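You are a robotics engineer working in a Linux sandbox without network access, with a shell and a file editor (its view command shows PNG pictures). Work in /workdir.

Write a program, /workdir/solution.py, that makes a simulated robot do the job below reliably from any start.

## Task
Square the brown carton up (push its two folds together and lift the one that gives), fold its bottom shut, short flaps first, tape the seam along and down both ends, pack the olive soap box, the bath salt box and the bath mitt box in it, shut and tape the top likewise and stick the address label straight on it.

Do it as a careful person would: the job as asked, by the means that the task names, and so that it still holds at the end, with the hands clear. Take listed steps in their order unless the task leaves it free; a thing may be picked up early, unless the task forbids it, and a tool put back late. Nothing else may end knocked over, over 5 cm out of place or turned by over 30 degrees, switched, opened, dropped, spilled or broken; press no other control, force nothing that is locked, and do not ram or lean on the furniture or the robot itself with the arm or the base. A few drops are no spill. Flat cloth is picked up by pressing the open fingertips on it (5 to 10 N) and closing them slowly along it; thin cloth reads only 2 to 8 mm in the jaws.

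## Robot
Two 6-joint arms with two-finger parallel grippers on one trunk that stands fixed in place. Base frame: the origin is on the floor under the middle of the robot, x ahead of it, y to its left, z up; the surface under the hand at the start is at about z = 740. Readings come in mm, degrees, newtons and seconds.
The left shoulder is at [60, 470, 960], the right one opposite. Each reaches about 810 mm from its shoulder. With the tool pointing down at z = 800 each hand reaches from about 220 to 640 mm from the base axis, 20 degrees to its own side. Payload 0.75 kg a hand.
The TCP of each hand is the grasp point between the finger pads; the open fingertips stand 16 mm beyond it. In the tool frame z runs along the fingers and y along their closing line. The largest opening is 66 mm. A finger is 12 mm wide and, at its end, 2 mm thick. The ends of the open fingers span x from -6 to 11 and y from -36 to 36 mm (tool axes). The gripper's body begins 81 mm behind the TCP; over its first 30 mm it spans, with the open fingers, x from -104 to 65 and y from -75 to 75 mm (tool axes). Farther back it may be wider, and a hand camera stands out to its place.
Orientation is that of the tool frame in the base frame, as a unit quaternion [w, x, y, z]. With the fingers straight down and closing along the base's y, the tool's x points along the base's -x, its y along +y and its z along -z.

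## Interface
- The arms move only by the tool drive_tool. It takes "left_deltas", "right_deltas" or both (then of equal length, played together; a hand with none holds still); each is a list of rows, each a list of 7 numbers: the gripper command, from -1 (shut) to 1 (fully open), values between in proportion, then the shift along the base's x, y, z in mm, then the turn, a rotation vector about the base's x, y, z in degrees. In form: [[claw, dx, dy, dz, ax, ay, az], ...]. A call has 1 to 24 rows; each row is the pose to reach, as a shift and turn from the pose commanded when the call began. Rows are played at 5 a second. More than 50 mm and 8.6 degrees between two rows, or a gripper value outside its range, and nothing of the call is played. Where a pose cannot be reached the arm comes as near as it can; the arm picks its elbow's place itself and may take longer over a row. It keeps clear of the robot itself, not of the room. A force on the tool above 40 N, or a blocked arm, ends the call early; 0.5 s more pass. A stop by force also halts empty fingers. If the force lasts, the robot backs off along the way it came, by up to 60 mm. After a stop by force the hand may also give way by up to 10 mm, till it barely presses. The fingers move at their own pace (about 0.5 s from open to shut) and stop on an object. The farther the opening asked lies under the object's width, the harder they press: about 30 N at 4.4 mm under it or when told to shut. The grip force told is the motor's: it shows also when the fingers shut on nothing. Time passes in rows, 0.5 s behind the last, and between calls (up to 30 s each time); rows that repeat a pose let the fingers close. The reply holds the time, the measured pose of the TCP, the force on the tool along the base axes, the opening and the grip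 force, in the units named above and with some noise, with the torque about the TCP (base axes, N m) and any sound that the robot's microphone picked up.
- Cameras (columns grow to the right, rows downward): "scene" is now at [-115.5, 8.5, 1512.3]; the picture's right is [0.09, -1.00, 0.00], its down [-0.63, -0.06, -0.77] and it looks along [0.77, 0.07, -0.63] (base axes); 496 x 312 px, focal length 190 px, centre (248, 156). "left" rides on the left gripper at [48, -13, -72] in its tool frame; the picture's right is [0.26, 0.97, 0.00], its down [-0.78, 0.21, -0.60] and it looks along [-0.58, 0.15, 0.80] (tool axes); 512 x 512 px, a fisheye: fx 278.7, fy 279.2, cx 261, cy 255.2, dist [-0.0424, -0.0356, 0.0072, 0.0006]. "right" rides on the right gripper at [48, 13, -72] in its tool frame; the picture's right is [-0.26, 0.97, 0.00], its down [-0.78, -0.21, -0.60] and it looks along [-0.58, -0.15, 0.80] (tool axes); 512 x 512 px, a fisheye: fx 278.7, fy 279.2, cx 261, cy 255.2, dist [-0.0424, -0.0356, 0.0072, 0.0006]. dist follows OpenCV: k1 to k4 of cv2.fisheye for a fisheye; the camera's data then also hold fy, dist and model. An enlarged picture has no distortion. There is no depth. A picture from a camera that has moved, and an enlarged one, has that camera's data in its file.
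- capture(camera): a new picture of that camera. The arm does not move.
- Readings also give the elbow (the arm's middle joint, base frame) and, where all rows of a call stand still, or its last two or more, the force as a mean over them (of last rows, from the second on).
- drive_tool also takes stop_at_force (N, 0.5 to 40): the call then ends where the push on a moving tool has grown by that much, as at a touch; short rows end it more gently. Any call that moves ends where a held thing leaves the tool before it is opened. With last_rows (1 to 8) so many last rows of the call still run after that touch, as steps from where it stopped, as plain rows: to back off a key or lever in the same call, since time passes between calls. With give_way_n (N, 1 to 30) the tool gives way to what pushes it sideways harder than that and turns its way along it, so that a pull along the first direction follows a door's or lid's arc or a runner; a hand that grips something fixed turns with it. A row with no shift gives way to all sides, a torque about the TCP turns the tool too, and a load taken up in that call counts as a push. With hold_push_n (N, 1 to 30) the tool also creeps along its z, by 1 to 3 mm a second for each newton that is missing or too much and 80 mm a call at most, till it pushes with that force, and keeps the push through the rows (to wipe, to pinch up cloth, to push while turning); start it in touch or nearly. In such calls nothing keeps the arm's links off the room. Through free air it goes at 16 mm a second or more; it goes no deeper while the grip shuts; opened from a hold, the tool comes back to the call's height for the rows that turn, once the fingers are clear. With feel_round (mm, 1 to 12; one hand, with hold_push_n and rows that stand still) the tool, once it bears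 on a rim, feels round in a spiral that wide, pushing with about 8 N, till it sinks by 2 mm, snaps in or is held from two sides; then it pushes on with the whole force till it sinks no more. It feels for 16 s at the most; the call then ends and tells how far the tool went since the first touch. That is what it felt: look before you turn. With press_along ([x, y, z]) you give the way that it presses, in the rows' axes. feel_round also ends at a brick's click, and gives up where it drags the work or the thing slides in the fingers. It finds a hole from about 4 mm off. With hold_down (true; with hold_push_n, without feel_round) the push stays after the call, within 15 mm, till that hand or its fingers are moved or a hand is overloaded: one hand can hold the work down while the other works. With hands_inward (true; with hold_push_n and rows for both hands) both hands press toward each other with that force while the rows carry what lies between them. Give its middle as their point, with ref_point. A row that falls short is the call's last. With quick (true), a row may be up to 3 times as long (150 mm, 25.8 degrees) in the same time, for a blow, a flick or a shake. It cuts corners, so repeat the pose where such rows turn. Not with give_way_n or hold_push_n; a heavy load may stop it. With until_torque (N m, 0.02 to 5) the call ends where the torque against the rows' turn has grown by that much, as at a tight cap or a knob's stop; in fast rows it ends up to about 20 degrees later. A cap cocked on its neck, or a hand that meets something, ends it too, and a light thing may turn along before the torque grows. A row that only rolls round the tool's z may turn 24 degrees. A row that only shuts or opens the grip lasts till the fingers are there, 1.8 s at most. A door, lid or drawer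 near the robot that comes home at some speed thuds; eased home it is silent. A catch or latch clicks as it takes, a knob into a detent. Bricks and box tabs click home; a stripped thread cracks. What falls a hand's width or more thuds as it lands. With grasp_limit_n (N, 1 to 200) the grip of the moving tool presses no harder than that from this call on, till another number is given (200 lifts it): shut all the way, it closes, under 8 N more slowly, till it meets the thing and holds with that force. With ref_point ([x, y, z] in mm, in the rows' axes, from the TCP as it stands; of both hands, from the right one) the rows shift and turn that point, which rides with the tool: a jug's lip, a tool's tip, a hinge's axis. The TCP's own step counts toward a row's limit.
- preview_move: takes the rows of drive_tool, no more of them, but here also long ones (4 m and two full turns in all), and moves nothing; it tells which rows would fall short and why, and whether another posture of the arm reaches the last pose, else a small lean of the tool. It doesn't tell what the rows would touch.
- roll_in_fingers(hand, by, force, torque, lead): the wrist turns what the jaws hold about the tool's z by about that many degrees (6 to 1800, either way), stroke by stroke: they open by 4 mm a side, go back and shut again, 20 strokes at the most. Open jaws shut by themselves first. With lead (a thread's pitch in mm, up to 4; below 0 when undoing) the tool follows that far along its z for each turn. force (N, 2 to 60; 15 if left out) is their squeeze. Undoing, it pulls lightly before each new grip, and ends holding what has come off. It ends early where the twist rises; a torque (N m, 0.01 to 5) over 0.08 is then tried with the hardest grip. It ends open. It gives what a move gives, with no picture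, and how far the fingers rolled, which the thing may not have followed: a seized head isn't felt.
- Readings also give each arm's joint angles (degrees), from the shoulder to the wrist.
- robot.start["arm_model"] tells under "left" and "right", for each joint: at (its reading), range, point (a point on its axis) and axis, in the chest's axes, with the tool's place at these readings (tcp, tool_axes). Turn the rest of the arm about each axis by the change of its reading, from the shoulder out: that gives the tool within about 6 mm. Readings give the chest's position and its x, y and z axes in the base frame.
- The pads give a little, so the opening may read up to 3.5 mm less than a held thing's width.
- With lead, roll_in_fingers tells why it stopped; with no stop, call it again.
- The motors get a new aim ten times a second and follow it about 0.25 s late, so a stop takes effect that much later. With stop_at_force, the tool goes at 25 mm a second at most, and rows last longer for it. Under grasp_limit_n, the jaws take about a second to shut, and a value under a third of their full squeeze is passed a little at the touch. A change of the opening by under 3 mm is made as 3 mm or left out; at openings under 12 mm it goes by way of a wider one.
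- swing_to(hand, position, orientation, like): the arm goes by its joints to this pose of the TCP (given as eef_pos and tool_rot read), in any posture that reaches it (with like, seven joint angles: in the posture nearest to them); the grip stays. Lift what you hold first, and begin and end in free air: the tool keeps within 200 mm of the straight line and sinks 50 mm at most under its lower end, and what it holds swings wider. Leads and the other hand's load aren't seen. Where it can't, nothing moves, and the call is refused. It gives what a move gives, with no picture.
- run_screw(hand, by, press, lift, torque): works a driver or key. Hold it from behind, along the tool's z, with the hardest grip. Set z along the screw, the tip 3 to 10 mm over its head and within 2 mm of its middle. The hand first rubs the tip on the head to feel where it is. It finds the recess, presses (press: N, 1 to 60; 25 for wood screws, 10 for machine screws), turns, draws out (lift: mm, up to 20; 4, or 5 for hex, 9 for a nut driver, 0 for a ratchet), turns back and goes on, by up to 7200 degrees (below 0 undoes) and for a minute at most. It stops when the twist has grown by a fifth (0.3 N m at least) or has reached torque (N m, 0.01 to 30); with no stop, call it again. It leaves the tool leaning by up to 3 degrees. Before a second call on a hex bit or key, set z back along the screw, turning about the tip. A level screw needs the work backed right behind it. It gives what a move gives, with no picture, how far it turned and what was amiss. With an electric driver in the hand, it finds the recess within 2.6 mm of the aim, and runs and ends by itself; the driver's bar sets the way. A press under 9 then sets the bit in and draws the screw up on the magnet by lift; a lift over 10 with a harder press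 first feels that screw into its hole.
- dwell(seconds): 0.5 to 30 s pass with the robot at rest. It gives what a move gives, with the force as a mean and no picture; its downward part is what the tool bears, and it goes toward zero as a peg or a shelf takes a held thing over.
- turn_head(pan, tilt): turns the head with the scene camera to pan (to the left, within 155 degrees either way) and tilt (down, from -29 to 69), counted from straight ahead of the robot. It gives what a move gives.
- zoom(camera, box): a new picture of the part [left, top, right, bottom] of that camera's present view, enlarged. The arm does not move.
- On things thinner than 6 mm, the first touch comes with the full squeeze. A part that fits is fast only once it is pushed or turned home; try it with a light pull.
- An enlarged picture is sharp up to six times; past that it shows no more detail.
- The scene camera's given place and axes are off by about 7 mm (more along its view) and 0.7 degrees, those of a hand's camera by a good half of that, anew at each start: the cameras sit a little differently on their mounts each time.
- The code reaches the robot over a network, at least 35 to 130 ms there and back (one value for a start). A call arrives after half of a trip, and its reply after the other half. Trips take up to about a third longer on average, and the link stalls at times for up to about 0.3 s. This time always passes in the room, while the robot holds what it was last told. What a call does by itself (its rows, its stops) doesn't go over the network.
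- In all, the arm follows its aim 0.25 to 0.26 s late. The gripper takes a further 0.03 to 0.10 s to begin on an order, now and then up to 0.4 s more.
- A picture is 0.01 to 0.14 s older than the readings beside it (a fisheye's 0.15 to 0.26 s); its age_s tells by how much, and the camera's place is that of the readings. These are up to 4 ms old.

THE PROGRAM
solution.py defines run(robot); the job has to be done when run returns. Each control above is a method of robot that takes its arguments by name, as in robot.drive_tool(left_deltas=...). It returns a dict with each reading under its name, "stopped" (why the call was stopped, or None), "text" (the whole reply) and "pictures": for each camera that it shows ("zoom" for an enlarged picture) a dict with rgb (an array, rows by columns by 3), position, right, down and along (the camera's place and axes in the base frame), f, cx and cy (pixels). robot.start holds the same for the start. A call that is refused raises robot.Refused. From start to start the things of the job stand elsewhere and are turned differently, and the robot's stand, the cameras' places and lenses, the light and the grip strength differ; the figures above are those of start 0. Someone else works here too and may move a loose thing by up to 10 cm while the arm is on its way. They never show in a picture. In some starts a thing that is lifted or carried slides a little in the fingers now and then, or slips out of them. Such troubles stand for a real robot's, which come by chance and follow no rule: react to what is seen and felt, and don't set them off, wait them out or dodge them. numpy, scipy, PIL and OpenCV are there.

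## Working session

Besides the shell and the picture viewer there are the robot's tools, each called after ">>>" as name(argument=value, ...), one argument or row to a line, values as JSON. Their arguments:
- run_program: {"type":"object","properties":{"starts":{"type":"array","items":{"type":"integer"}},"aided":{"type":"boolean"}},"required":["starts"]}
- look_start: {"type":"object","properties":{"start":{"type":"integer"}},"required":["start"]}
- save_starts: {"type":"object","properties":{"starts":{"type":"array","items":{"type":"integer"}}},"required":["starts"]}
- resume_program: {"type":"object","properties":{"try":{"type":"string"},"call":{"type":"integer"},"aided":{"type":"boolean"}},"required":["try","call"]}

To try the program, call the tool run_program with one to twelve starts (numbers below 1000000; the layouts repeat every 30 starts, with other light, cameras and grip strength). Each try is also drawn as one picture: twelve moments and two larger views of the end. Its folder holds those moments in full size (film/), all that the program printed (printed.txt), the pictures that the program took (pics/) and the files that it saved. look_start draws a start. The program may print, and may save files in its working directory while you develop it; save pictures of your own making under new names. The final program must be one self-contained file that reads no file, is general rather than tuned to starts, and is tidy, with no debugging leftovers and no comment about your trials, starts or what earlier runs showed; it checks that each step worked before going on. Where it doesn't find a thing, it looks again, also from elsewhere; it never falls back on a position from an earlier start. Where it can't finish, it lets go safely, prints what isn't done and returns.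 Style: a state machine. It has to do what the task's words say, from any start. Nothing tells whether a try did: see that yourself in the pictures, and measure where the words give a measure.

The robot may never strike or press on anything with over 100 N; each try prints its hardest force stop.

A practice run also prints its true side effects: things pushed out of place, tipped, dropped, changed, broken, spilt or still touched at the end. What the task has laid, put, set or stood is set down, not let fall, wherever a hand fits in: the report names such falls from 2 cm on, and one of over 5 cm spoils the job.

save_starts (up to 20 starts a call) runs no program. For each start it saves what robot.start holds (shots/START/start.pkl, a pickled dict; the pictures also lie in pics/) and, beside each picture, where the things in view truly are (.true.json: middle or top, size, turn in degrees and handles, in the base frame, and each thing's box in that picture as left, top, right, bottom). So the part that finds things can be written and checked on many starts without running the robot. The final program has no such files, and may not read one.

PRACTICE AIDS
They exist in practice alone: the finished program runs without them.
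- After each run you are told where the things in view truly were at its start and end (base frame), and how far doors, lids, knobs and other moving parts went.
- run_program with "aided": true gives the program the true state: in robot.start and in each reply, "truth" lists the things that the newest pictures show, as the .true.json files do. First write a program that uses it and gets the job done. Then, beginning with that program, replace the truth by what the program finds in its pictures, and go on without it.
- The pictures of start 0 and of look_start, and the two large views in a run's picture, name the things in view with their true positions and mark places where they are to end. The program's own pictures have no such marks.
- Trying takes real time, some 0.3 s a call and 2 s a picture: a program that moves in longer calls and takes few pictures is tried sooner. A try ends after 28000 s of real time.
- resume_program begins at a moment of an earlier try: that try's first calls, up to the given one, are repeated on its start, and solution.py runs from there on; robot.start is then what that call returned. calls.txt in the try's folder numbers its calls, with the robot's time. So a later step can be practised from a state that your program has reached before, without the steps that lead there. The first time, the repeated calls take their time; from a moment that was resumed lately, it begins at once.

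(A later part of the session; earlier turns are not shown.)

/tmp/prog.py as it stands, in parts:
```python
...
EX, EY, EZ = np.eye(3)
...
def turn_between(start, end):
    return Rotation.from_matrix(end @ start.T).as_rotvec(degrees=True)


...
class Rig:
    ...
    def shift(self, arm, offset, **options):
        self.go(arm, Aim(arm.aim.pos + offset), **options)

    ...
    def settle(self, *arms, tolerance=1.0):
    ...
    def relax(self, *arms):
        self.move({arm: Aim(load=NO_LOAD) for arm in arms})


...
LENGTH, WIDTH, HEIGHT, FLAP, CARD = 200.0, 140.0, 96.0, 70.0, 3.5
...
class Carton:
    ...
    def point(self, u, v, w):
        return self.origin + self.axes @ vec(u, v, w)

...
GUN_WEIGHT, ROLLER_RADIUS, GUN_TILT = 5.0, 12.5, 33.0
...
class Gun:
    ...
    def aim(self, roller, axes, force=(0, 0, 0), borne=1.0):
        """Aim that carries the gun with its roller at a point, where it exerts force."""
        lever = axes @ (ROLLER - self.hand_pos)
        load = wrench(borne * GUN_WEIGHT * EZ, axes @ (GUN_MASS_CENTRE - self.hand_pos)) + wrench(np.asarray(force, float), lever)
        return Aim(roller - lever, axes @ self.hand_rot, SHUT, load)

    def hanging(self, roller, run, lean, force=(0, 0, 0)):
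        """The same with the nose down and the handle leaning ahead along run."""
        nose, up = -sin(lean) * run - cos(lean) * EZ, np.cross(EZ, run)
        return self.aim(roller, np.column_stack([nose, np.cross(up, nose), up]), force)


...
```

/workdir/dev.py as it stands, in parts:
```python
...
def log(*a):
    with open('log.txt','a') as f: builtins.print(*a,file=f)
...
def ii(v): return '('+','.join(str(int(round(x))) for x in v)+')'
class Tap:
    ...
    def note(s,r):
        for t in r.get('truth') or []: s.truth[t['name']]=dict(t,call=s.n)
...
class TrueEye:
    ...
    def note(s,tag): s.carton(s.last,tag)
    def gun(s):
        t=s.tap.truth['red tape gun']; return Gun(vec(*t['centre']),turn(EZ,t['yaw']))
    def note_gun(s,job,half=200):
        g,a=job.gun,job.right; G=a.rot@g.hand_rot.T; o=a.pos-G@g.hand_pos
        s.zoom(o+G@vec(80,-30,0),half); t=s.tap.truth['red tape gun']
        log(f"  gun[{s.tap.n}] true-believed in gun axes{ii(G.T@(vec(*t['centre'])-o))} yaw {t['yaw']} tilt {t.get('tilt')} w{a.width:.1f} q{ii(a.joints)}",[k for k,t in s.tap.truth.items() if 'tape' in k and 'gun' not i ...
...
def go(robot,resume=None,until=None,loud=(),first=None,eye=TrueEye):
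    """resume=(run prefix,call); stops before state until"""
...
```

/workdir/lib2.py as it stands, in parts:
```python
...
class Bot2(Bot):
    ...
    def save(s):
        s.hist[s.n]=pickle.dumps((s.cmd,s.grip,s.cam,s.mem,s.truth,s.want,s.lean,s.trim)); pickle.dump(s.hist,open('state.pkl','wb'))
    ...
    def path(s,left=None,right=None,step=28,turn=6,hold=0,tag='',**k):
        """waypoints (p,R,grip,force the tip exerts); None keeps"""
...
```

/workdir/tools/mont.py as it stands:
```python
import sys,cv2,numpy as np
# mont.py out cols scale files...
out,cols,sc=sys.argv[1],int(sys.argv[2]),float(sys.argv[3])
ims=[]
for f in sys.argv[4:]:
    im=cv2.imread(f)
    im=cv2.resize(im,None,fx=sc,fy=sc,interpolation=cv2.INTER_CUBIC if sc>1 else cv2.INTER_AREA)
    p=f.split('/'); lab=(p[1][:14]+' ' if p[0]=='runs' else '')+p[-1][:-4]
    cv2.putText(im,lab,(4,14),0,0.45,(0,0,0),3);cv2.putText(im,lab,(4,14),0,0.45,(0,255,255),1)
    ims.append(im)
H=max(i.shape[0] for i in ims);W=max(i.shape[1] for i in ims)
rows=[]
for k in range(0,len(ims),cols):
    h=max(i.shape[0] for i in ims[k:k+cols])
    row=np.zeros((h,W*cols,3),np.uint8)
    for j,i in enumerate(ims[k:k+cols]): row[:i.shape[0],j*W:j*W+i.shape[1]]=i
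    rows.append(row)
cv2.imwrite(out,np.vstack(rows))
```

```bash
cd /workdir; cat src/c_job.py
```

```text
# ---------------------------------------------------------------- the job

PARKED = {LEFT: vec(250, 650, 1100), RIGHT: vec(250, -650, 1100)}
SPRING_BACK, OVER_SQUARE = 54.0, 138.0
CREASE_TORQUE = 240.0
STRADDLE = 34.0


def first_reachable(arm, routes, near=None, beside=()):
    """The first route within the arm's reach that keeps clear of the other hand at the aims beside."""
    for route in routes:
        if all(hand_gap(aim, other) > 4 for other in beside for aim in route) and arm.reaches(route, near):
            return route
    raise Trouble(f"the work is out of the {arm.side} arm's reach")


def crease_force(bend, radius):
    return CREASE_TORQUE / radius * float(np.clip(bend / SPRING_BACK, 0, 1))


def between(start, end, share, height=0.0):
    """Turn and new middle of a carton on its way from start to end."""
    return (turn_by(share * turn_between(start.axes, end.axes)),
            start.middle + share * (end.middle - start.middle) + height * EZ)


class Job:
    """The state machine: each state is a method that does one step and names the next."""

    def __init__(self, robot, eye=None):
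        self.rig = Rig(robot)
        self.left, self.right = self.rig.arms
        self.eye = eye or Eye(robot)
        self.carton = None
        self.end = BOTTOM
        self.state = "survey"

    def step(self):
        self.state = getattr(self, self.state)()

    # ------------------------------------------------------------ moves that several states use

    def park(self, *arms):
        for arm in arms:
            self.rig.swing(arm, Aim(PARKED[arm.side], tool(0, 0), load=NO_LOAD))

    def hover(self, arm, aim, height=110.0):
        """Swing in above aim, as high as the arm reaches."""
        above, = first_reachable(arm, ([replace(aim, pos=aim.pos + EZ * height * share)]
                                       for share in (1, 0.8, 0.6, 0.4, 0)))
        self.rig.swing(arm, above)

    def arrive(self, arm, aim, height=110.0):
        self.hover(arm, aim, height)
        self.rig.go(arm, aim)

    def touch_down(self, arm, point, rot):
        """Lower the shut fingertips onto a level face at point; returns the height that they read there."""
        self.rig.go(arm, tip_at(point + 8 * EZ, rot))
        for depth in (2.5, 5, 7.5, 10, 12.5):
            self.rig.go(arm, tip_at(point - depth * EZ, rot), step=4, pause=1)
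            if arm.tip[2] - (point[2] - depth) > 2.5:
                return arm.tip[2]
        raise Trouble("the fingers found no surface")

    # ------------------------------------------------------------ squaring up

    def survey(self):
        self.park(self.left, self.right)
        self.eye.survey()
        self.carton = self.eye.flat_carton()
        return "slide_flat"

    def slide_flat(self):
        """Draw the flat carton to where both hands can work on it."""
        rig, carton, goal = self.rig, self.carton, self.eye.flat_place()
        if norm(goal.middle - carton.middle) < 22 and norm(turn_between(carton.axes, goal.axes)) < 7:
            return "raise_flap"
        routes = {}
        for arm, along in ((self.left, -35), (self.right, 175)):
            spot = carton.point(along, 0, 8)
            path = [middle + spin @ (spot - carton.middle)
                    for spin, middle in (between(carton, goal, share) for share in np.linspace(0, 1, 6))]
            toward = bearing(path[3] - arm.shoulder)
            routes[arm] = first_reachable(arm, ([tip_at(p, tool(toward, tilt), grip=SHUT) for p in path]
                                                for tilt in (12, 22, 32, 42, 52)))
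        for arm, route in routes.items():
            self.arrive(arm, replace(route[0], pos=route[0].pos + 12 * EZ))
            drop = self.touch_down(arm, route[0].pos + TIP * route[0].rot[:, 2], route[0].rot) - TABLE - 11.5
            pull = 3 * unit(route[-1].pos - route[0].pos)
            routes[arm] = [replace(aim, pos=aim.pos + drop * EZ, load=wrench(min(i, 1) * pull - 7 * EZ))
                           for i, aim in enumerate(route)]
        rig.move(routes, step=8, pause=2)
        rig.relax(*rig.arms)
        rig.move({arm: Aim(arm.pos + 70 * EZ) for arm in rig.arms})
        self.park(*rig.arms)
        self.carton = self.eye.carton(goal)
        return "slide_flat"

    def raise_flap(self):
        """Hold the carton down and bend its upper bottom flap up, to bare the lower one."""
        rig, left, right, carton = self.rig, self.left, self.right, self.carton
        u, v, _ = carton.axes.T
        hold, = first_reachable(right, ([tip_at(spot, tool(bearing(spot - right.shoulder) + 25, tilt), grip=SHUT)]
                                        for spot in (carton.point(along, 5, 20) for along in (80, 110, 140))
                                        for tilt in (35, 42, 48, 54)))
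        self.arrive(right, hold)
        self.touch_down(right, hold.pos + TIP * hold.rot[:, 2] - 11.5 * EZ, hold.rot)
        rig.press(right, -20 * EZ)

        hinge = carton.point(60, -HEIGHT / 2, 0)
        beside = hinge - (FLAP + 14) * v - CARD * EZ
        rot = first_reachable(left, ([tip_at(beside, tool(bearing(v) + aside, tilt, 90))]
                                     for tilt in (44, 38, 32, 26) for aside in (0, -15)))[0].rot
        self.arrive(left, tip_at(beside + 18 * EZ, rot, grip=SHUT))
        hinge[2] = self.touch_down(left, beside + 1.4 * EZ, rot) - 1.4
        rig.go(left, tip_at(hinge - (FLAP + 12) * v + 8 * EZ, rot), step=4)
        rig.settle(left, tolerance=1.5)
        rig.go(left, tip_at(hinge - (FLAP - 6) * v + 8 * EZ, rot), tip_at(hinge - (FLAP - 6) * v + 8 * EZ, rot, 3 * v),
               tip_at(hinge - (FLAP - 6) * v + 3.6 * EZ, rot, 3 * v), step=3)
        hinge += v * ((left.tip - hinge) @ v + FLAP - 1)

        def arc(angle, radius, inward, onward):
            out, on = sin(angle) * EZ - cos(angle) * v, sin(angle) * v + cos(angle) * EZ
            return tip_at(hinge + 5.6 * EZ + radius * out, rot, onward * on - inward * out)

        rig.go(left, *(arc(a, FLAP - 5, 4, min(4, a / 4)) for a in (6, 15, 25, 35, 45, 60, 75, 90)), step=4)
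        rig.go(left, *(arc(a, FLAP - 9, 0, 0) for a in (75, 60, 45, 30)), step=7)
        rig.go(left, arc(25, FLAP + 16, 0, 0))
        rig.relax(right)
        rig.move({right: Aim(right.aim.pos + 90 * EZ), left: Aim(left.aim.pos + 60 * EZ)})
        self.carton = self.eye.carton(replace(carton, flaps={**carton.flaps, BACK_BOTTOM: -41.0}))
        return "open_carton"

    def shear(self, goal, hold=0):
        """Pin the front flap, push the right fold toward the left one and lift it, till the walls stand at goal."""
        rig, left, right, carton = self.rig, self.left, self.right, self.carton
        u, v, _ = carton.axes.T
        flat = carton.shear < 10
        spot = carton.point(62 if flat else 5, -HEIGHT / 2 - FLAP + 11, 1.4)
        before, *_ = first_reachable(left, ([tip_at(spot - 24 * v + 22 * EZ, rot, grip=SHUT), tip_at(spot, rot)]
                                            for tilt in (46, 42, 38) for aside in (0, -12)
                                            for rot in [tool(bearing(v) + aside, tilt, 90)]))
        self.arrive(left, before)
        self.touch_down(left, spot, before.rot)
        rig.press(left, -18 * EZ)

        hinge = carton.point(LENGTH / 2, -34 if flat else -20, 0)

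        def arc(angle, radius, inward=0.0, onward=0.0):
            out, on = cos(angle) * u + sin(angle) * EZ, cos(angle) * EZ - sin(angle) * u
            toward = np.interp(angle, (10, 90), (bearing(-u), bearing(hinge - right.shoulder) + 15))
            rot = tool(toward, np.interp(angle, (10, 60, 140), (12, 35, 55)), 90)
            return tip_at(hinge + radius * out, rot, onward * on - inward * out, SHUT)

        def lift(angle):
            radius, inward, onward = (np.interp(angle, (30, 70), ends) for ends in ((WIDTH, WIDTH - 12), (6, 0), (2, 3)))
            return arc(angle - np.interp(angle, (0, 60), (0, 2)), radius, inward, onward)

        if flat:
            start = arc(0, WIDTH + 14)
            self.arrive(right, replace(start, pos=start.pos + 10 * EZ))
            hinge[2] = self.touch_down(right, hinge + (WIDTH + 14) * u - CARD * EZ, start.rot) + CARD
            rig.go(right, arc(0.4, WIDTH + 12), step=4)
            rig.settle(right)
            rig.go(right, arc(0.4, WIDTH), arc(0.4, WIDTH, 6), step=4)
            hinge += u * np.clip((right.tip - hinge) @ u - WIDTH - 2, -10, 10)
        else:
            self.arrive(right, arc(carton.shear - 8, WIDTH + 24 if carton.shear < 60 else WIDTH - 12))
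            rig.go(right, lift(carton.shear - 6), step=8)
        rig.go(right, *(lift(a) for a in np.linspace(carton.shear, goal, 12)[1:]), step=7, pause=2)
        if hold:
            rig.wait(hold)
        self.eye.note("pushed")
        rest = goal - SPRING_BACK
        rig.go(right, *(arc(a, WIDTH - 10) for a in np.linspace(goal, rest - 14, 6)[1:]), arc(rest - 14, WIDTH + 25), step=14)
        rig.relax(left)
        rig.go(left, tip_at(spot + 6 * EZ, before.rot), before)
        rig.move({right: Aim(right.aim.pos + 70 * EZ), left: Aim(left.aim.pos + 60 * EZ - 10 * v)})
        self.park(right)
        self.carton = self.eye.carton(replace(carton, shear=rest))

    def open_carton(self):
        self.shear(98)
        return "make_room"

    def carry_by_flap(self, goal, lift):
        """Take the carton by its back bottom flap and set it down as goal."""
        rig, left, carton = self.rig, self.left, self.carton
        hinge, along, out, normal = carton.flap_frame(BACK_BOTTOM)
        u = carton.axes[:, 0]
        hinge = hinge + u * ((carton.middle - hinge) @ u)

        def route(splay, aside):
            rot = tool_along(-out * cos(splay) + u * sin(splay), normal)
            point = hinge + 45 * out - aside * u

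            def carried(share, height):
                spin, middle = between(carton, goal, share, height)
                return Aim(middle + spin @ (point - carton.middle), spin @ rot, SHUT)

            return [Aim(point - 55 * rot[:, 2], rot, jaws(46), NO_LOAD), Aim(point),
                    *(carried(share, lift) for share in np.linspace(0, 1, 7)), carried(1, 8), carried(1, -2)]

        before, grasp, *carried = first_reachable(left, (route(splay, aside) for aside in (0, 25, 50)
                                                         for splay in (15, 8, 25, 0, 35)))
        self.arrive(left, before, 70)
        rig.go(left, grasp, step=14)
        rig.grip(left, SHUT)
        if not 0.8 < left.width < 8:
            raise Trouble("the flap is not between the fingers")
        rig.go(left, *carried[:-2], step=18, swivel=5)
        self.eye.note("carried")
        rig.go(left, *carried[-2:], step=6)
        rig.grip(left, jaws(30))
        rig.shift(left, -55 * left.aim.rot[:, 2], step=14)

    def make_room(self):
        goal = replace(self.carton, origin=self.eye.squaring_place(), axes=turn(EZ, -90))
        if norm(goal.origin - self.carton.origin) > 15:
            self.carry_by_flap(goal, 25)
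            self.rig.shift(self.left, 40 * EZ)
            self.park(self.left)
            self.carton = self.eye.carton(goal)
        return "square"

    def square(self):
        self.shear(OVER_SQUARE, hold=28)
        return "stand_up"

    def stand_up(self):
        goal = self.carton.standing(self.eye.work_spot(), WORK_HEADING, bottom_up=True)
        self.carry_by_flap(goal, 45)
        self.park(self.left)
        self.carton = self.eye.carton(goal)
        return "fold_short_flaps"

    # ------------------------------------------------------------ shutting

    def on_flap(self, flap, angle, radius, rot, push=1.0, shift=0.0):
        """Aim with the shut fingertips on a flap's outside, when it is folded by angle."""
        bent = replace(self.carton, flaps={flap: angle})
        hinge, _, out, normal = bent.flap_frame(flap)
        force = push * crease_force(angle - self.carton.flaps[flap], radius)
        corner = 6 * abs(rot[:, 0] @ normal) + 2 * abs(rot[:, 1] @ normal)
        return tip_at(hinge + radius * out + (CARD + corner) * normal + shift, rot, -force * normal, SHUT)

    @property
    def seam(self):
        """Middle of the shut flaps' outside, the way that the tape runs, and the way across it to the far flap."""
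        u = self.carton.axes[:, 0]
        run = u * np.sign(u @ heading(WORK_HEADING))
        return self.carton.middle + (HEIGHT / 2 + CARD) * EZ, run, np.cross(run, EZ)

    def flap_toward(self, direction):
        return max(((wall, self.end) for wall in range(4)), key=lambda flap: self.carton.wall_frame(flap[0])[2] @ direction)

    def short_fold(self, flap, goal, radii, leans, sideways, roll):
        inward = -self.carton.wall_frame(flap[0])[2]
        return [self.on_flap(flap, angle, np.interp(angle, (40, 100), radii),
                             rolled(tool_leaning(inward, np.interp(angle, (30, 90), leans), sideways), roll))
                for angle in np.linspace(self.carton.flaps[flap] - 20, goal, 12)]

    def fold_short_flaps(self):
        """Both at once, so that the pushes cancel; then the open left hand takes both over."""
        rig, left, right = self.rig, self.left, self.right
        top, run, across = self.seam

        def holding(lean):
            rot = rolled(tool_leaning(-run, lean, -4), 180)
            low = top + 36 * across - 4 * run - 19 * EZ
            return [tip_at(low + 22 * run + 70 * EZ, rot, grip=OPEN), tip_at(low + 22 * run + 4 * EZ, rot), tip_at(low, rot)]

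        hold = first_reachable(left, (holding(lean) for lean in (10, 13, 16, 19, 22, 26)))
        rights = first_reachable(right, (self.short_fold(self.flap_toward(-run), 116, (46, 33), (42, lean), sideways, 90)
                                         for lean in (45, 50) for sideways in (0, -8, -16, -24, -32)), beside=hold)
        lefts = first_reachable(left, (self.short_fold(self.flap_toward(run), 116, (46, 46), (32, 22), sideways, 180)
                                       for sideways in (0, -8, -16)))
        self.hover(left, lefts[0], 70)
        self.hover(right, rights[0], 70)
        rig.move({left: lefts[0], right: rights[0]})
        rig.move({left: lefts[1:], right: rights[1:]}, step=7)
        rig.move({left: Aim(load=NO_LOAD), right: Aim(load=wrench(-8 * EZ))})
        self.eye.note("folded")
        rig.go(left, Aim(left.aim.pos + 55 * EZ + 10 * run), hold[0], step=14)
        rig.settle(left, tolerance=2)
        rig.go(left, *hold[1:], step=8)
        self.eye.note("over")
        rig.relax(right)
        rig.shift(right, 20 * EZ - 70 * right.aim.rot[:, 2], step=14)
        self.eye.note("held")
        return "fold_near_flap"

    def fold_near_flap(self):
        """The right fingertips press on the flap's edge, which keeps the carton on its feet, and lead it round."""
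        rig, left, right = self.rig, self.left, self.right
        _, run, across = self.seam
        flap = self.flap_toward(-across)
        rest = self.carton.flaps[flap]

        def pose(angle, sideways, clear=0.0):
            hinge, _, out, normal = replace(self.carton, flaps={flap: angle}).flap_frame(flap)
            rot = rolled(tool_leaning(across, np.interp(angle, (0, 45, 80), (15, 25, 42)), sideways), -90)
            radius, squeeze = np.interp(angle, (45, 80), (FLAP + 1, 46)), np.interp(angle, (45, 70), (5, 0))
            point = hinge + (radius + clear) * out + np.interp(angle, (0, 45, 60), (1.7, 4, 7)) * normal - 55 * run
            force = -squeeze * out - crease_force(angle - rest, radius) * normal
            return tip_at(point, rot, force * (clear == 0), SHUT)

        fold = first_reachable(right, ([pose(rest, sideways, 16), pose(rest, sideways, 0.1),
                                        *(pose(angle, sideways) for angle in np.linspace(rest, 89, 10))]
                                       for sideways in (20, 28, 12, 36)), beside=[left.aim])
        self.arrive(right, fold[0], 60)
        rig.settle(right)
        rig.go(right, *fold[1:], step=5, pause=1)
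        rig.press(right, -15 * EZ)
        rig.shift(left, 30 * EZ - 80 * left.aim.rot[:, 2], step=14)
        self.carton = self.eye.carton(replace(self.carton, flaps={**self.carton.flaps, flap: 90.0}))
        return "fold_far_flap"

    def fold_far_flap(self):
        """The right hand holds the carton by the shut flap while the left one pushes the last flap over."""
        rig, left, right = self.rig, self.left, self.right
        _, run, across = self.seam
        flap = self.flap_toward(across)
        rest = self.carton.flaps[flap]

        def pose(angle, sideways, shift):
            rot = rolled(tool_leaning(-across, np.interp(angle, (-50, 30), (78, 45)), sideways), -90)
            return self.on_flap(flap, angle, np.interp(angle, (0, 60), (56, 42)), rot, shift=shift * run)

        fold = first_reachable(left, ([pose(angle, sideways, shift) for angle in (rest - 18, *np.linspace(rest, 89, 12))]
                                      for shift in (-15, 10, 35) for sideways in (15, 25, 35)), beside=[right.aim])
        self.arrive(left, replace(fold[0], pos=fold[0].pos - 45 * fold[0].rot[:, 2]), 90)
        rig.go(left, fold[0])
        braced = [Aim(load=right.aim.load - wrench(0.5 * (aim.load[:3] @ across) * across)) for aim in fold]
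        rig.move({left: fold[1:], right: braced[1:]}, step=6, pause=2)
        rig.press(left, -10 * EZ)
        self.eye.note("shut")
        rig.relax(left, right)
        rig.move({arm: Aim(arm.aim.pos + 25 * EZ - 70 * arm.aim.rot[:, 2]) for arm in rig.arms}, step=14)
        self.carton = self.eye.carton(replace(self.carton, flaps={**self.carton.flaps, flap: 50.0}))
        self.park(left, right)
        return "take_gun"

    # ------------------------------------------------------------ taping

    def take_gun(self):
        rig, right = self.rig, self.right
        self.gun = gun = self.eye.gun()
        grasp = tip_at(gun.origin + gun.axes @ GUN_GRASP, gun.axes @ tool(0, GUN_TILT), grip=jaws(50))
        self.arrive(right, replace(grasp, pos=grasp.pos - 55 * grasp.rot[:, 2]), 70)
        rig.settle(right, tolerance=1.5)
        rig.go(right, grasp, step=10)
        rig.grip(right, SHUT)
        if not 16 < right.width < 26:
            raise Trouble("the tape gun's handle is not between the fingers")
        gun.hand_pos, gun.hand_rot = gun.axes.T @ (right.pos - gun.origin), gun.axes.T @ right.rot
        roller = gun.origin + gun.axes @ ROLLER
        rig.go(right, gun.aim(roller + 5 * EZ, gun.axes), gun.aim(roller + 110 * EZ, gun.axes), step=15)
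        self.eye.note_gun(self)
        top, run, _ = self.seam
        rig.go(right, gun.aim(vec(600, -250, 900), turn(EZ, 30)), gun.hanging(top - 175 * run + 10 * EZ, run, -20))
        self.eye.note_gun(self)
        return "hold_flaps"

    def hold_flaps(self):
        """The left hand presses both long flaps flat, with a finger on each."""
        rig, left = self.rig, self.left
        top, run, across = self.seam
        spot = top + 62 * run + 2 * across
        above, flat = first_reachable(left, ([tip_at(spot + 75 * EZ, rot, grip=OPEN), tip_at(spot + 2 * EZ, rot, -12 * EZ)]
                                             for lean in (30, 24, 36) for roll in (0, 180)
                                             for rot in [rolled(tool_leaning(-run, lean, closing=across), roll)]))
        self.arrive(left, above, 50)
        rig.settle(left, tolerance=2)
        rig.go(left, flat, step=9, pause=2)
        self.carton = self.eye.carton(self.carton)
        return "tape_first_end"

    def tape_first_end(self):
        return None
```

```bash
cd /workdir; cat runs/050_start3/log.txt; ls runs/050_start3 runs/050_start3/pics runs/050_start3/film; cat tools/last.sh; cat runs/050_start3/printed.txt | tail -20
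```

```text
== take_gun @142
  gun[148] true-believed in gun axes(-1,-5,-7) yaw -10.0 tilt 4 w21.7 q(35,-2,141,-56,27,90) []
  gun[151] true-believed in gun axes(-7,4,-4) yaw 139.0 tilt 95 w21.7 q(16,40,40,52,68,139) []
== hold_flaps @151
[152] swing L p(316,6,1049) e[-0.9 -0.   0.2] F(-4,10,-3) w0.0 
[153] drive L p(316,6,1000) e[-0.9 -0.1  2.1] F(0,-2,4) w65.9 
[154] drive L p(317,7,994) e[ 0.2  0.4 -3.9] F(-4,10,-4) w65.9 
[155] drive L p(317,7,995) e[ 0.   0.2 -3.7] F(1,-4,-4) w65.9 
[156] drive L p(318,6,997) e[ 0.4 -0.4 -1. ] F(0,-1,-6) w65.9 
[157] drive L p(316,6,926) e[-0.8 -0.4  0.2] F(1,-6,20) w65.4 
  look[158] mid(376,-31,858) u-28 uz=-0 vz=-90 th=88 B(88,90,90,90) T(2,0,1,0) err 2 n10
== tape_first_end @158
[159] drive R p(602,-140,1028) e[0.1 3.4 2.3] F(20,6,-5) w21.7 
[160] drive R p(602,-141,1030) e[-0.6  2.   3.8] F(19,5,-4) w21.7 
[161] drive R p(602,-143,1027) e[-0.6  0.5  0.9] F(1,0,-4) w21.7 
  gun[162] true-believed in gun axes(-8,3,-4) yaw 142.0 tilt 94 w21.7 q(18,37,59,59,60,128) []
[163] drive R p(580,-132,1023) e[-4.5  2.2 -2.6] F(16,2,-6) w22.3 heard: rip
  gun[164] true-believed in gun axes(-8,5,-5) yaw 142.0 tilt 94 w22.3 q(19,34,66,61,58,126) []
  wall[165] mid(376,-31,858) u-28 uz=-0 vz=-90 th=88 B(88,90,90,90) T(2,0,1,0) err 2 n10
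[166] drive R p(577,-125,1079) e[-8.1  9.2  4.6] F(7,0,-7) w22.5 
  gun[167] true-believed in gun axes(-9,6,-3) yaw 144.0 tilt 94 w22.5 q(20,33,58,57,62,136) []
[168] drive R p(558,-133,1070) e[ 11.  -18.7 -16.1] F(19,4,-3) w21.8 heard: rip, rip
  gun[169] true-believed in gun axes(-7,4,-4) yaw 146.0 tilt 92 w21.8 q(21,27,67,53,58,130) []
[170] drive R p(520,-113,1071) e[ 16.6 -23.  -15.6] F(18,4,-3) w25.1 heard: rip
  gun[171] true-believed in gun axes(-9,16,-4) yaw 137.0 tilt 92 w25.1 q(26,20,77,53,51,128) []
  top[172] mid(376,-31,858) u-28 uz=-0 vz=-90 th=88 B(88,90,90,90) T(2,0,1,0) err 2 n10
runs/050_start3:
calls.txt
film
film.png
log.txt
pics
printed.txt
solution.py
state.pkl

runs/050_start3/film:
00_217s.png
01_229s.png
02_229s.png
03_244s.png
04_244s.png
05_258s.png
06_258s.png
07_272s.png
08_272s.png
09_289s.png
10_289s.png
11_294s.png

runs/050_start3/pics:
184_zoom.json
184_zoom.png
188_zoom.json
188_zoom.png
195_zoom.json
195_zoom.png
199_zoom.json
199_zoom.png
201_zoom.json
201_zoom.png
202_zoom.json
202_zoom.png
205_zoom.json
205_zoom.png
207_zoom.json
207_zoom.png
209_zoom.json
209_zoom.png
210_zoom.json
210_zoom.png
211_left.json
211_left.png
212_right.json
212_right.png
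#!/bin/bash
# last.sh cols scale [pattern] : print log + montage of newest run
R=$(ls -dt runs/*/ | head -1); R=${R%/}; rm -f v/a.png
echo $R; cut -c1-${W:-220} $R/log.txt | tail -${N:-60}
F=$(ls $R/pics/*.png 2>/dev/null| grep -v '/000_' | grep -E "${3:-zoom|left|right}")
[ -n "$F" ] && python3 tools/mont.py v/a.png ${1:-3} ${2:-1} $F
```

View /workdir/v/a.png

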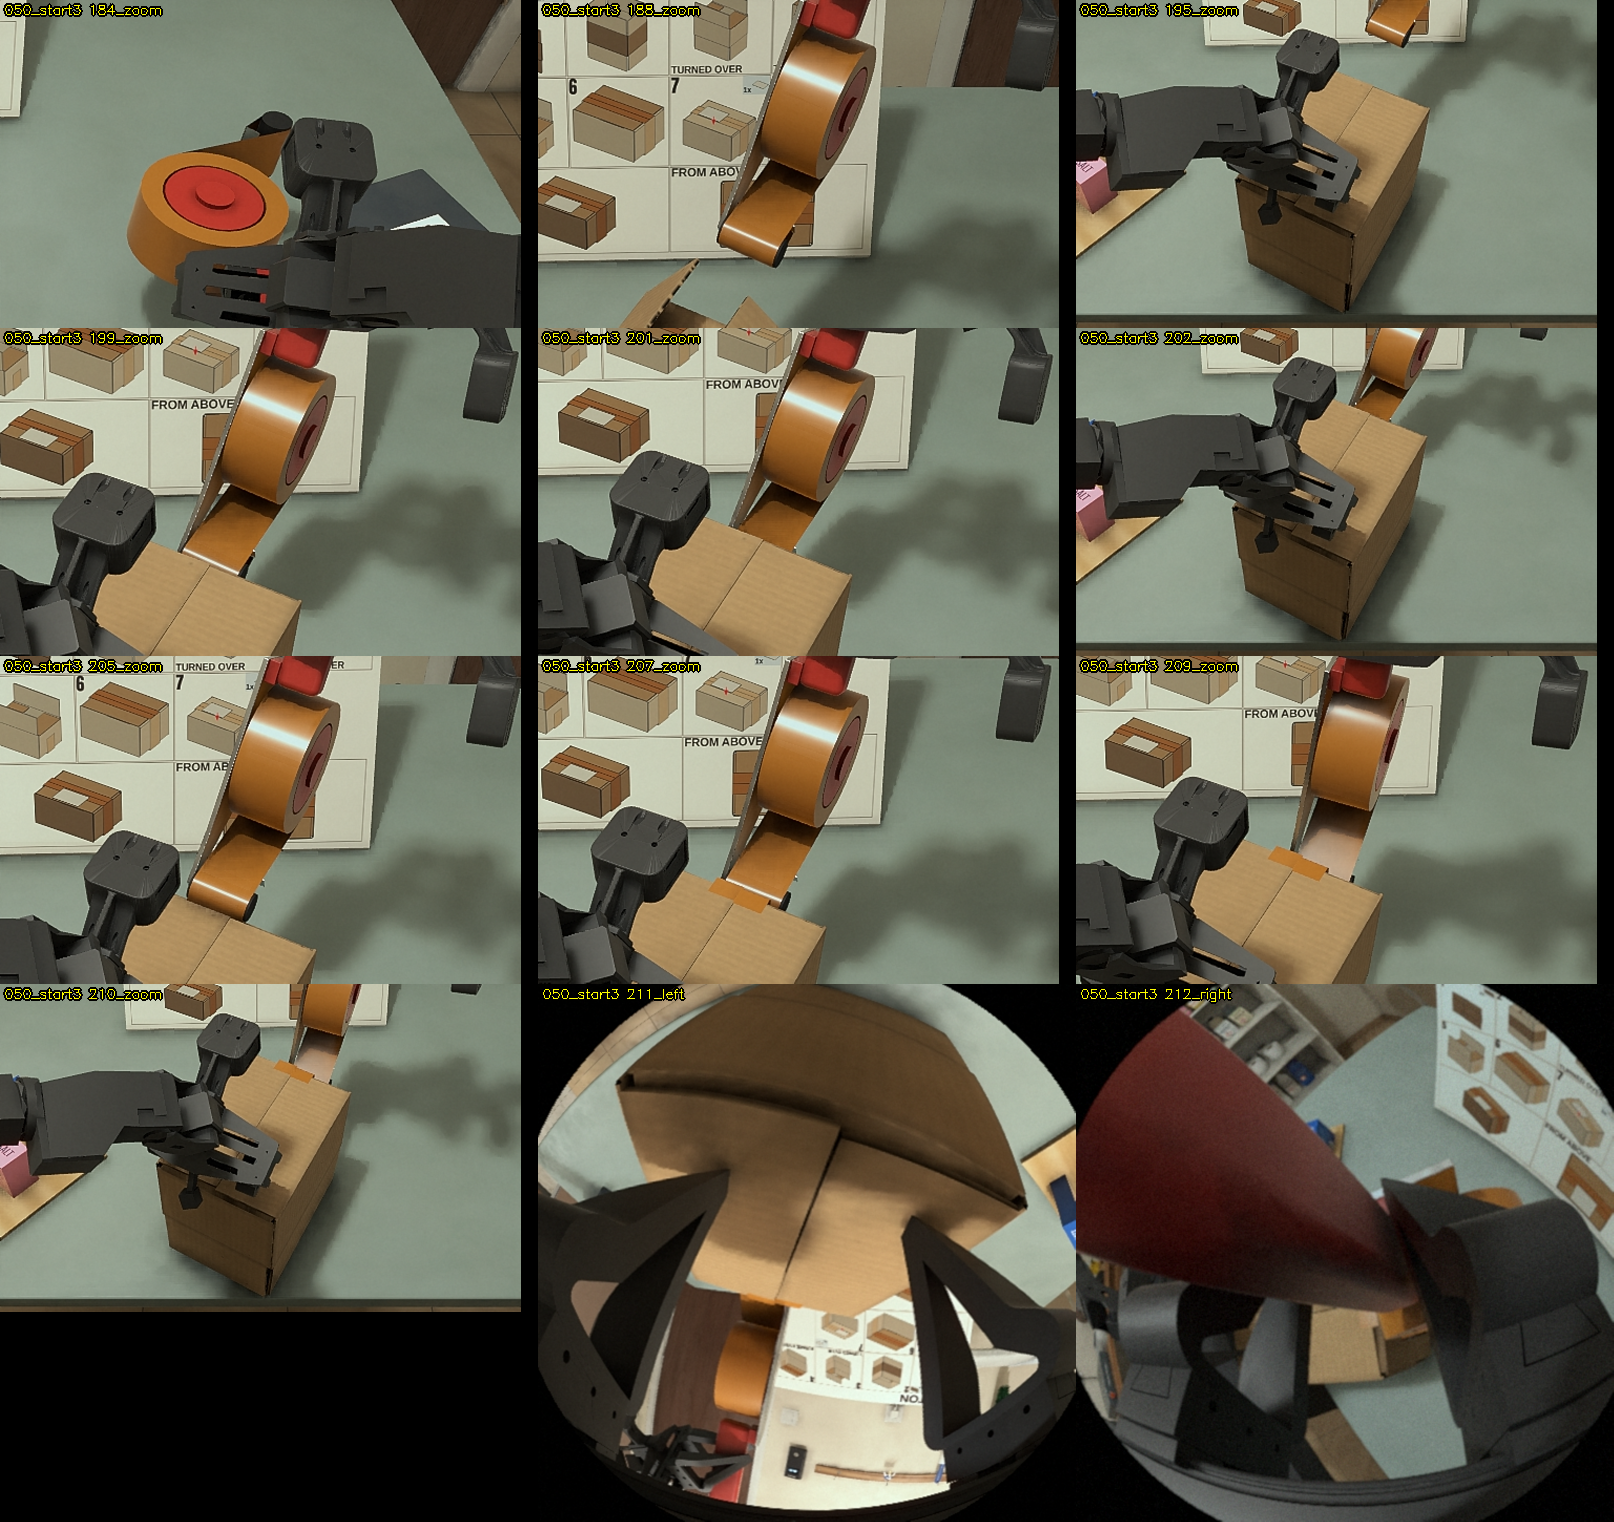

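```bash
cd /workdir
cat tools/drysol.py | head -70
cat > solution.py <<'E'
import sys; sys.path.insert(0,'/workdir')
from dev import *
def run(robot):
    s=go(robot,resume=('050',158),until='tape_first_end'); rig,left,right,gun=s.rig,s.left,s.right,s.gun; rig.robot.loud=True
    top,run,across=s.seam; R=ROLLER_RADIUS; e0=top-(LENGTH/2+CARD)*run; L=LENGTH+2*CARD
    def at(u,z,lean,F=(0,0,0)): return gun.hanging(e0+u*run+z*EZ,run,lean,F)
    def lag():
        d=right.pos-right.aim.pos; log('   lag run,across,z',ii([d@run,d@across,d[2]]),'rot',np.round(np.array([run,across,EZ])@turn_between(right.aim.rot,right.rot),1))
    rig.go(right,at(-R-20,-50,-25)); rig.settle(right,tolerance=2)
    rig.go(right,at(-R,-50,-25),at(-R,-50,-25,4*run),step=5,pause=2); lag()
    rig.go(right,at(-R,-8,-25,4*run+2*EZ),at(-R,R+12,-25,2*EZ),step=5); lag(); s.eye.note_gun(s)
    rig.go(right,at(35,R+10,-25,2*run+EZ),step=5); lag(); s.eye.note_gun(s)
    rig.go(right,at(40,R,-25,2*run),at(45,R,-25,2*run-5*EZ),step=5); lag(); s.eye.note_gun(s)
    rig.go(right,at(110,R,-25,2*run-5*EZ),step=6); lag(); s.eye.note_gun(s); s.eye.note('top')
    rig.relax(left); rig.shift(left,20*EZ-50*left.aim.rot[:,2],step=10); s.eye.note('free')
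E
python3 tools/drysol.py 2>&1 | tail -20
```

```text
"""dry-run solution.py offline"""
import sys,os; sys.argv=sys.argv[:1]; exec(open('/workdir/tools/dry2.py').read())
open('log.txt','w').close()
TrueEye.carton=DryEye.carton; TrueEye.note=DryEye.note; TrueEye.note_gun=DryEye.note_gun
st=pickle.load(open('/workdir/shots/3/start.pkl','rb')); st['truth']=json.load(open('/workdir/shots/3/all.json'))
G={}; exec(open('/workdir/solution.py').read(),G)
try: G['run'](Fake(st))
finally: print(''.join(l for l in open('log.txt') if not l.startswith('[')))
== tape_first_end @158
   lag run,across,z (0,0,0) rot [0. 0. 0.]
   lag run,across,z (0,0,0) rot [0. 0. 0.]
  gun q (19,33,52,54,65,140) gap 393
   lag run,across,z (0,0,0) rot [0. 0. 0.]
  gun q (23,26,66,55,59,137) gap 359
   lag run,across,z (0,0,0) rot [0. 0. 0.]
  gun q (24,24,70,56,56,135) gap 346
   lag run,across,z (0,0,0) rot [0. 0. 0.]
  gun q (31,17,82,57,48,135) gap 303
```

>>> resume_program(
  try="050_start3",
  call=158,
  aided=true,
)

```text
start 3: the program ran to its end; ended at 300 s after 16 calls; force stops 0; side effects: parcel gun is still touched; picture: runs/051_start3/film.png
truly, at the start (base frame, mm): olive soap box middle [395.0, 375.0, 776.0], turned -132.0 degrees; brown carton inside top [439.0, 23.0, 813.0], turned -89.0 degrees; bath salt box middle [426.0, 293.0, 781.0], turned -132.0 degrees; bath mitt box middle [507.0, 267.0, 779.0], turned -132.0 degrees; address label middle [475.0, -552.0, 815.0], turned -69.0 degrees; brown carton back bottom flap middle [400.0, -118.0, 751.0], turned to 0.0 degrees (shut 90.0, open 0.0); brown carton back wall middle [484.0, -116.0, 751.0], turned to 178.0 degrees (shut 90.0, open 0.0); brown carton front bottom flap middle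 [397.0, 22.0, 742.0], turned to 0.0 degrees (shut 90.0, open 0.0); brown carton left bottom flap middle [400.0, 52.0, 748.0], turned to 0.0 degrees (shut 90.0, open 0.0); brown carton left wall middle [480.0, 54.0, 748.0], turned to 2.0 degrees (shut 90.0, open 0.0); brown carton back top flap middle [568.0, -114.0, 751.0], turned to 0.0 degrees (shut 90.0, open 0.0); red tape gun middle [432.0, -338.0, 769.0], turned -8.0 degrees; gift board middle [439.0, 308.0, 744.0], turned -132.0 degrees; brown carton front top flap middle [565.0, 26.0, 742.0], turned to 0.0 degrees (shut 90.0, open 0.0); brown carton left top flap middle [560.0, 56.0, 748.0], turned to 0.0 degrees (shut 90.0, open 0.0)
truly, at the end (base frame, mm): brown carton middle [340.0, -93.0, 859.0], turned -28.0 degrees; olive soap box middle [395.0, 375.0, 776.0], turned -132.0 degrees; bath salt box middle [426.0, 293.0, 781.0], turned -132.0 degrees; bath mitt box middle [507.0, 267.0, 779.0], turned -132.0 degrees; address label middle [475.0, -552.0, 815.0], turned -69.0 degrees; red tape gun middle [460.0, -72.0, 1026.0], turned 149.0 degrees; brown carton left bottom flap middle [317.0, -1.0, 903.0], turned to 89.7 degrees (shut 90.0, open 0.0); brown carton front bottom flap middle [357.0, -61.0, 907.0], turned to 90.1 degrees (shut 90.0, open 0.0); brown carton left wall middle [286.0, 17.0, 859.0], turned to 87.6 degrees (shut 90.0, open 0.0); brown carton back bottom flap middle [395.0, 0.0, 907.0], turned to 89.7 degrees (shut 90.0, open 0.0); brown carton back wall middle [412.0, 32.0, 859.0], turned to 92.4 degrees (shut 90.0, open 0.0); brown carton right bottom flap middle [435.0, -60.0, 903.0], turned to 89.7 degrees (shut 90.0, open 0.0); brown carton left top flap middle [286.0, 17.0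, 779.0], turned to 0.0 degrees (shut 90.0, open 0.0); brown carton back top flap middle [412.0, 31.0, 775.0], turned to 1.8 degrees (shut 90.0, open 0.0); brown carton front top flap middle [340.0, -92.0, 775.0], turned to 1.6 degrees (shut 90.0, open 0.0); gift board middle [439.0, 308.0, 744.0], turned -132.0 degrees
truly, parts that move: brown carton back bottom flap turns from 90 (shut) to 0 (open) degrees: 0 at the start, 0 to 90.3 on the way, 89.7 at the end; brown carton back wall turns from 90 (shut) to 0 (open) degrees: 178 at the start, 92.3 to 178 on the way, 92.4 at the end; brown carton front bottom flap turns from 90 (shut) to 0 (open) degrees: 0 at the start, 0 to 90.3 on the way, 90.1 at the end; brown carton left bottom flap turns from 90 (shut) to 0 (open) degrees: 0 at the start, 0 to 90 on the way, 89.7 at the end; brown carton left wall turns from 90 (shut) to 0 (open) degrees: 2 at the start, 2 to 87.6 on the way, 87.6 at the end; brown carton back top flap turns from 90 (shut) to 0 (open) degrees: 0 at the start, 0 to 1.8 on the way, 1.8 at the end; brown carton front top flap turns from 90 (shut) to 0 (open) degrees: 0 at the start, 0 to 2.1 on the way, 1.6 at the end; brown carton left top flap turns from 90 (shut) to 0 (open) degrees: 0 at the start, 0 to 0 on the way, 0 at the end
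```

```bash
cd /workdir; tools/last.sh 3 1
```

```text
runs/051_start3
== tape_first_end @158
[159] drive R p(602,-140,1027) e[-0.2  2.9  3. ] F(19,6,-4) w21.7 
[160] drive R p(601,-141,1026) e[-1.1  2.   1.6] F(20,5,-4) w21.7 
[161] drive R p(602,-143,1024) e[-0.3  0.1  0.3] F(4,1,-9) w21.7 
[162] drive R p(580,-132,1020) e[-4.6  2.3 -3.8] F(6,-1,-8) w22.3 
   lag run,across,z (5,0,-4) rot [-0.2  1.5  0.2]
[163] drive R p(582,-134,1107) e[-2.7  0.2  8.5] F(-13,-4,-8) w21.7 
   lag run,across,z (3,-1,8) rot [-1.   1.4 -0.3]
  gun[164] true-believed in gun axes(-7,3,-3) yaw 144.0 tilt 94 w21.7 q(19,33,53,55,65,140) []
[165] drive R p(533,-100,1100) e[-9.7 11.   3.9] F(16,7,-2) w21.7 
   lag run,across,z (14,5,4) rot [-0.6  2.9  0.2]
  gun[166] true-believed in gun axes(-6,3,-3) yaw 145.0 tilt 93 w21.7 q(24,25,67,57,58,139) []
[167] drive R p(526,-100,1082) e[-7.9  6.8 -4.8] F(15,6,1) w21.8 heard: rip
   lag run,across,z (10,2,-5) rot [1.  0.3 0.8]
  gun[168] true-believed in gun axes(-6,2,-3) yaw 148.0 tilt 92 w21.8 q(25,24,70,55,56,136) []
[169] drive R p(470,-70,1083) e[-7.   5.8 -3.5] F(12,6,1) w21.7 
   lag run,across,z (9,2,-4) rot [ 1.  -0.4  1.1]
  gun[170] true-believed in gun axes(-5,2,-3) yaw 149.0 tilt 92 w21.7 q(32,17,82,55,49,136) []
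  top[171] mid(376,-31,858) u-28 uz=-0 vz=-90 th=88 B(90,90,90,90) T(2,0,2,0) err 1 n10
[172] drive L p(318,5,929) e[ 0.6 -1.6  3.9] F(-1,2,-5) w65.9 
[173] drive L p(295,19,988) e[ 0.2  0.3 -1.1] F(1,-2,-6) w65.9 
  free[174] mid(376,-30,858) u-28 uz=-0 vz=-90 th=88 B(90,90,90,90) T(2,0,2,0) err 1 n10
```

View /workdir/v/a.png

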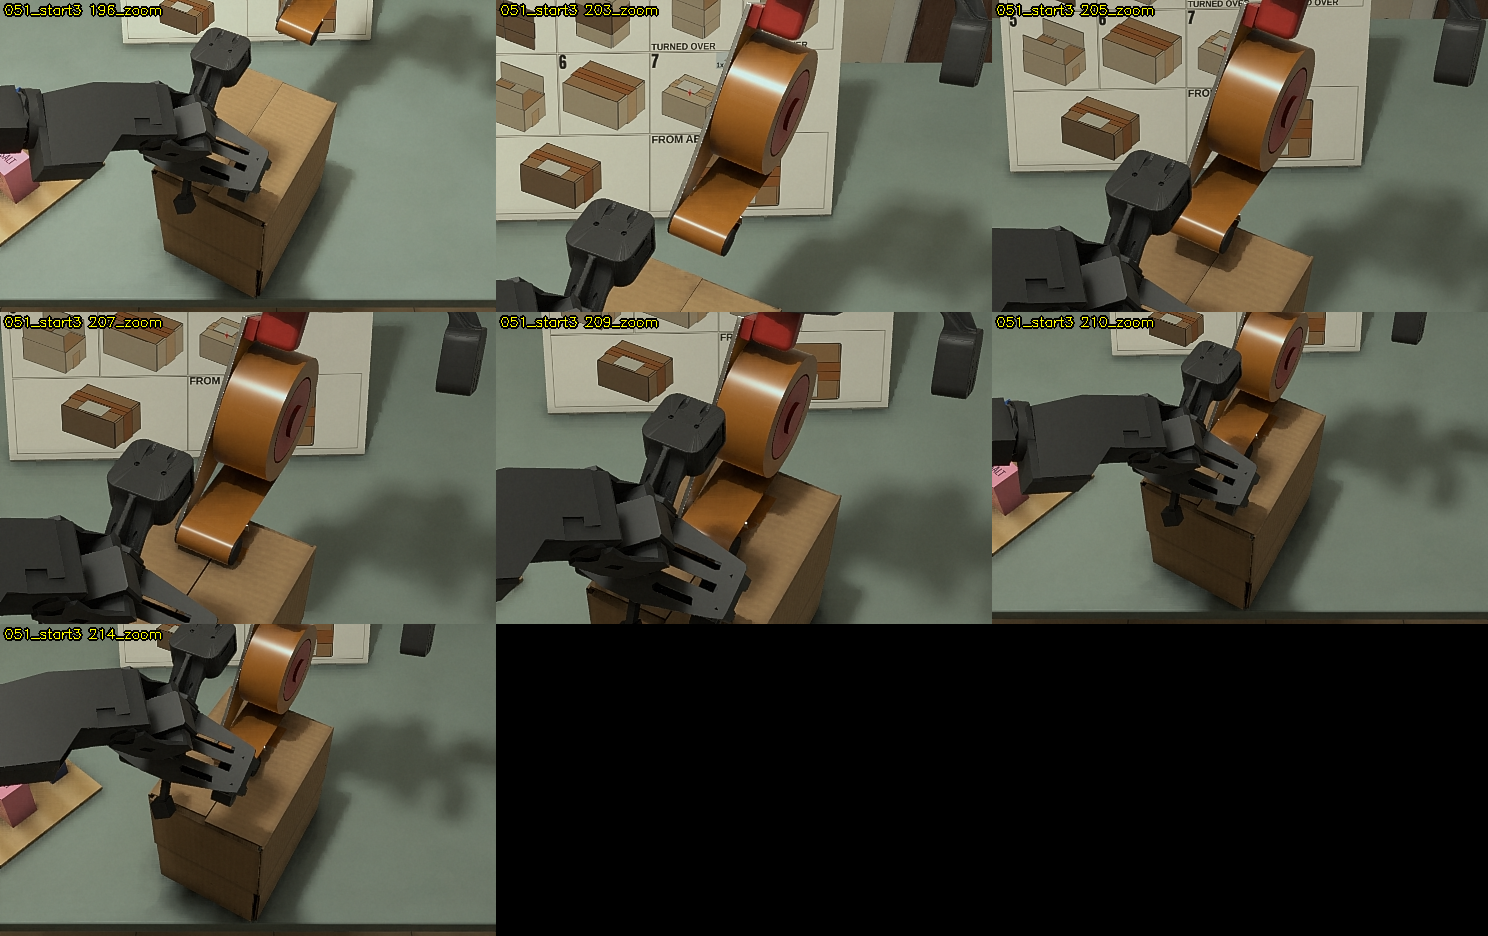

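```bash
cd /workdir; python3 - <<'E'
from PIL import Image
R='runs/051_start3/pics/'
Q='runs/050_start3/pics/'
ims=[(R+'207_zoom.png',(150,150,350,312)),(R+'209_zoom.png',(150,130,350,292)),(R+'214_zoom.png',(180,40,380,202)),(Q+'205_zoom.png',(140,150,340,312)),(Q+'207_zoom.png',(140,150,340,312)),(Q+'209_zoom.png',(140,130,340,292))]
W=Image.new('RGB',(1800,972))
for i,(f,b) in enumerate(ims):
    im=Image.open(f).convert('RGB').crop(b).resize((600,486),Image.LANCZOS).point(lambda v:int(255*(v/255)**0.7)); W.paste(im,(i%3*600,i//3*486))
W.save('v/b.png')
E
grep -n -i -E "rip|heard" runs/05[01]*/calls.txt | head; sed -n 160,175p runs/051_start3/calls.txt | cut -c1-200
```

```text
160 283.3 s drive_tool
161 284.1 s drive_tool
162 286.1 s drive_tool
163 289.8 s drive_tool
164 289.9 s zoom
165 292.4 s drive_tool
166 292.5 s zoom
167 294.0 s drive_tool
168 294.1 s zoom
169 296.8 s drive_tool
170 296.9 s zoom
171 296.9 s zoom
172 298.1 s drive_tool
173 300.0 s drive_tool
174 300.1 s zoom
```

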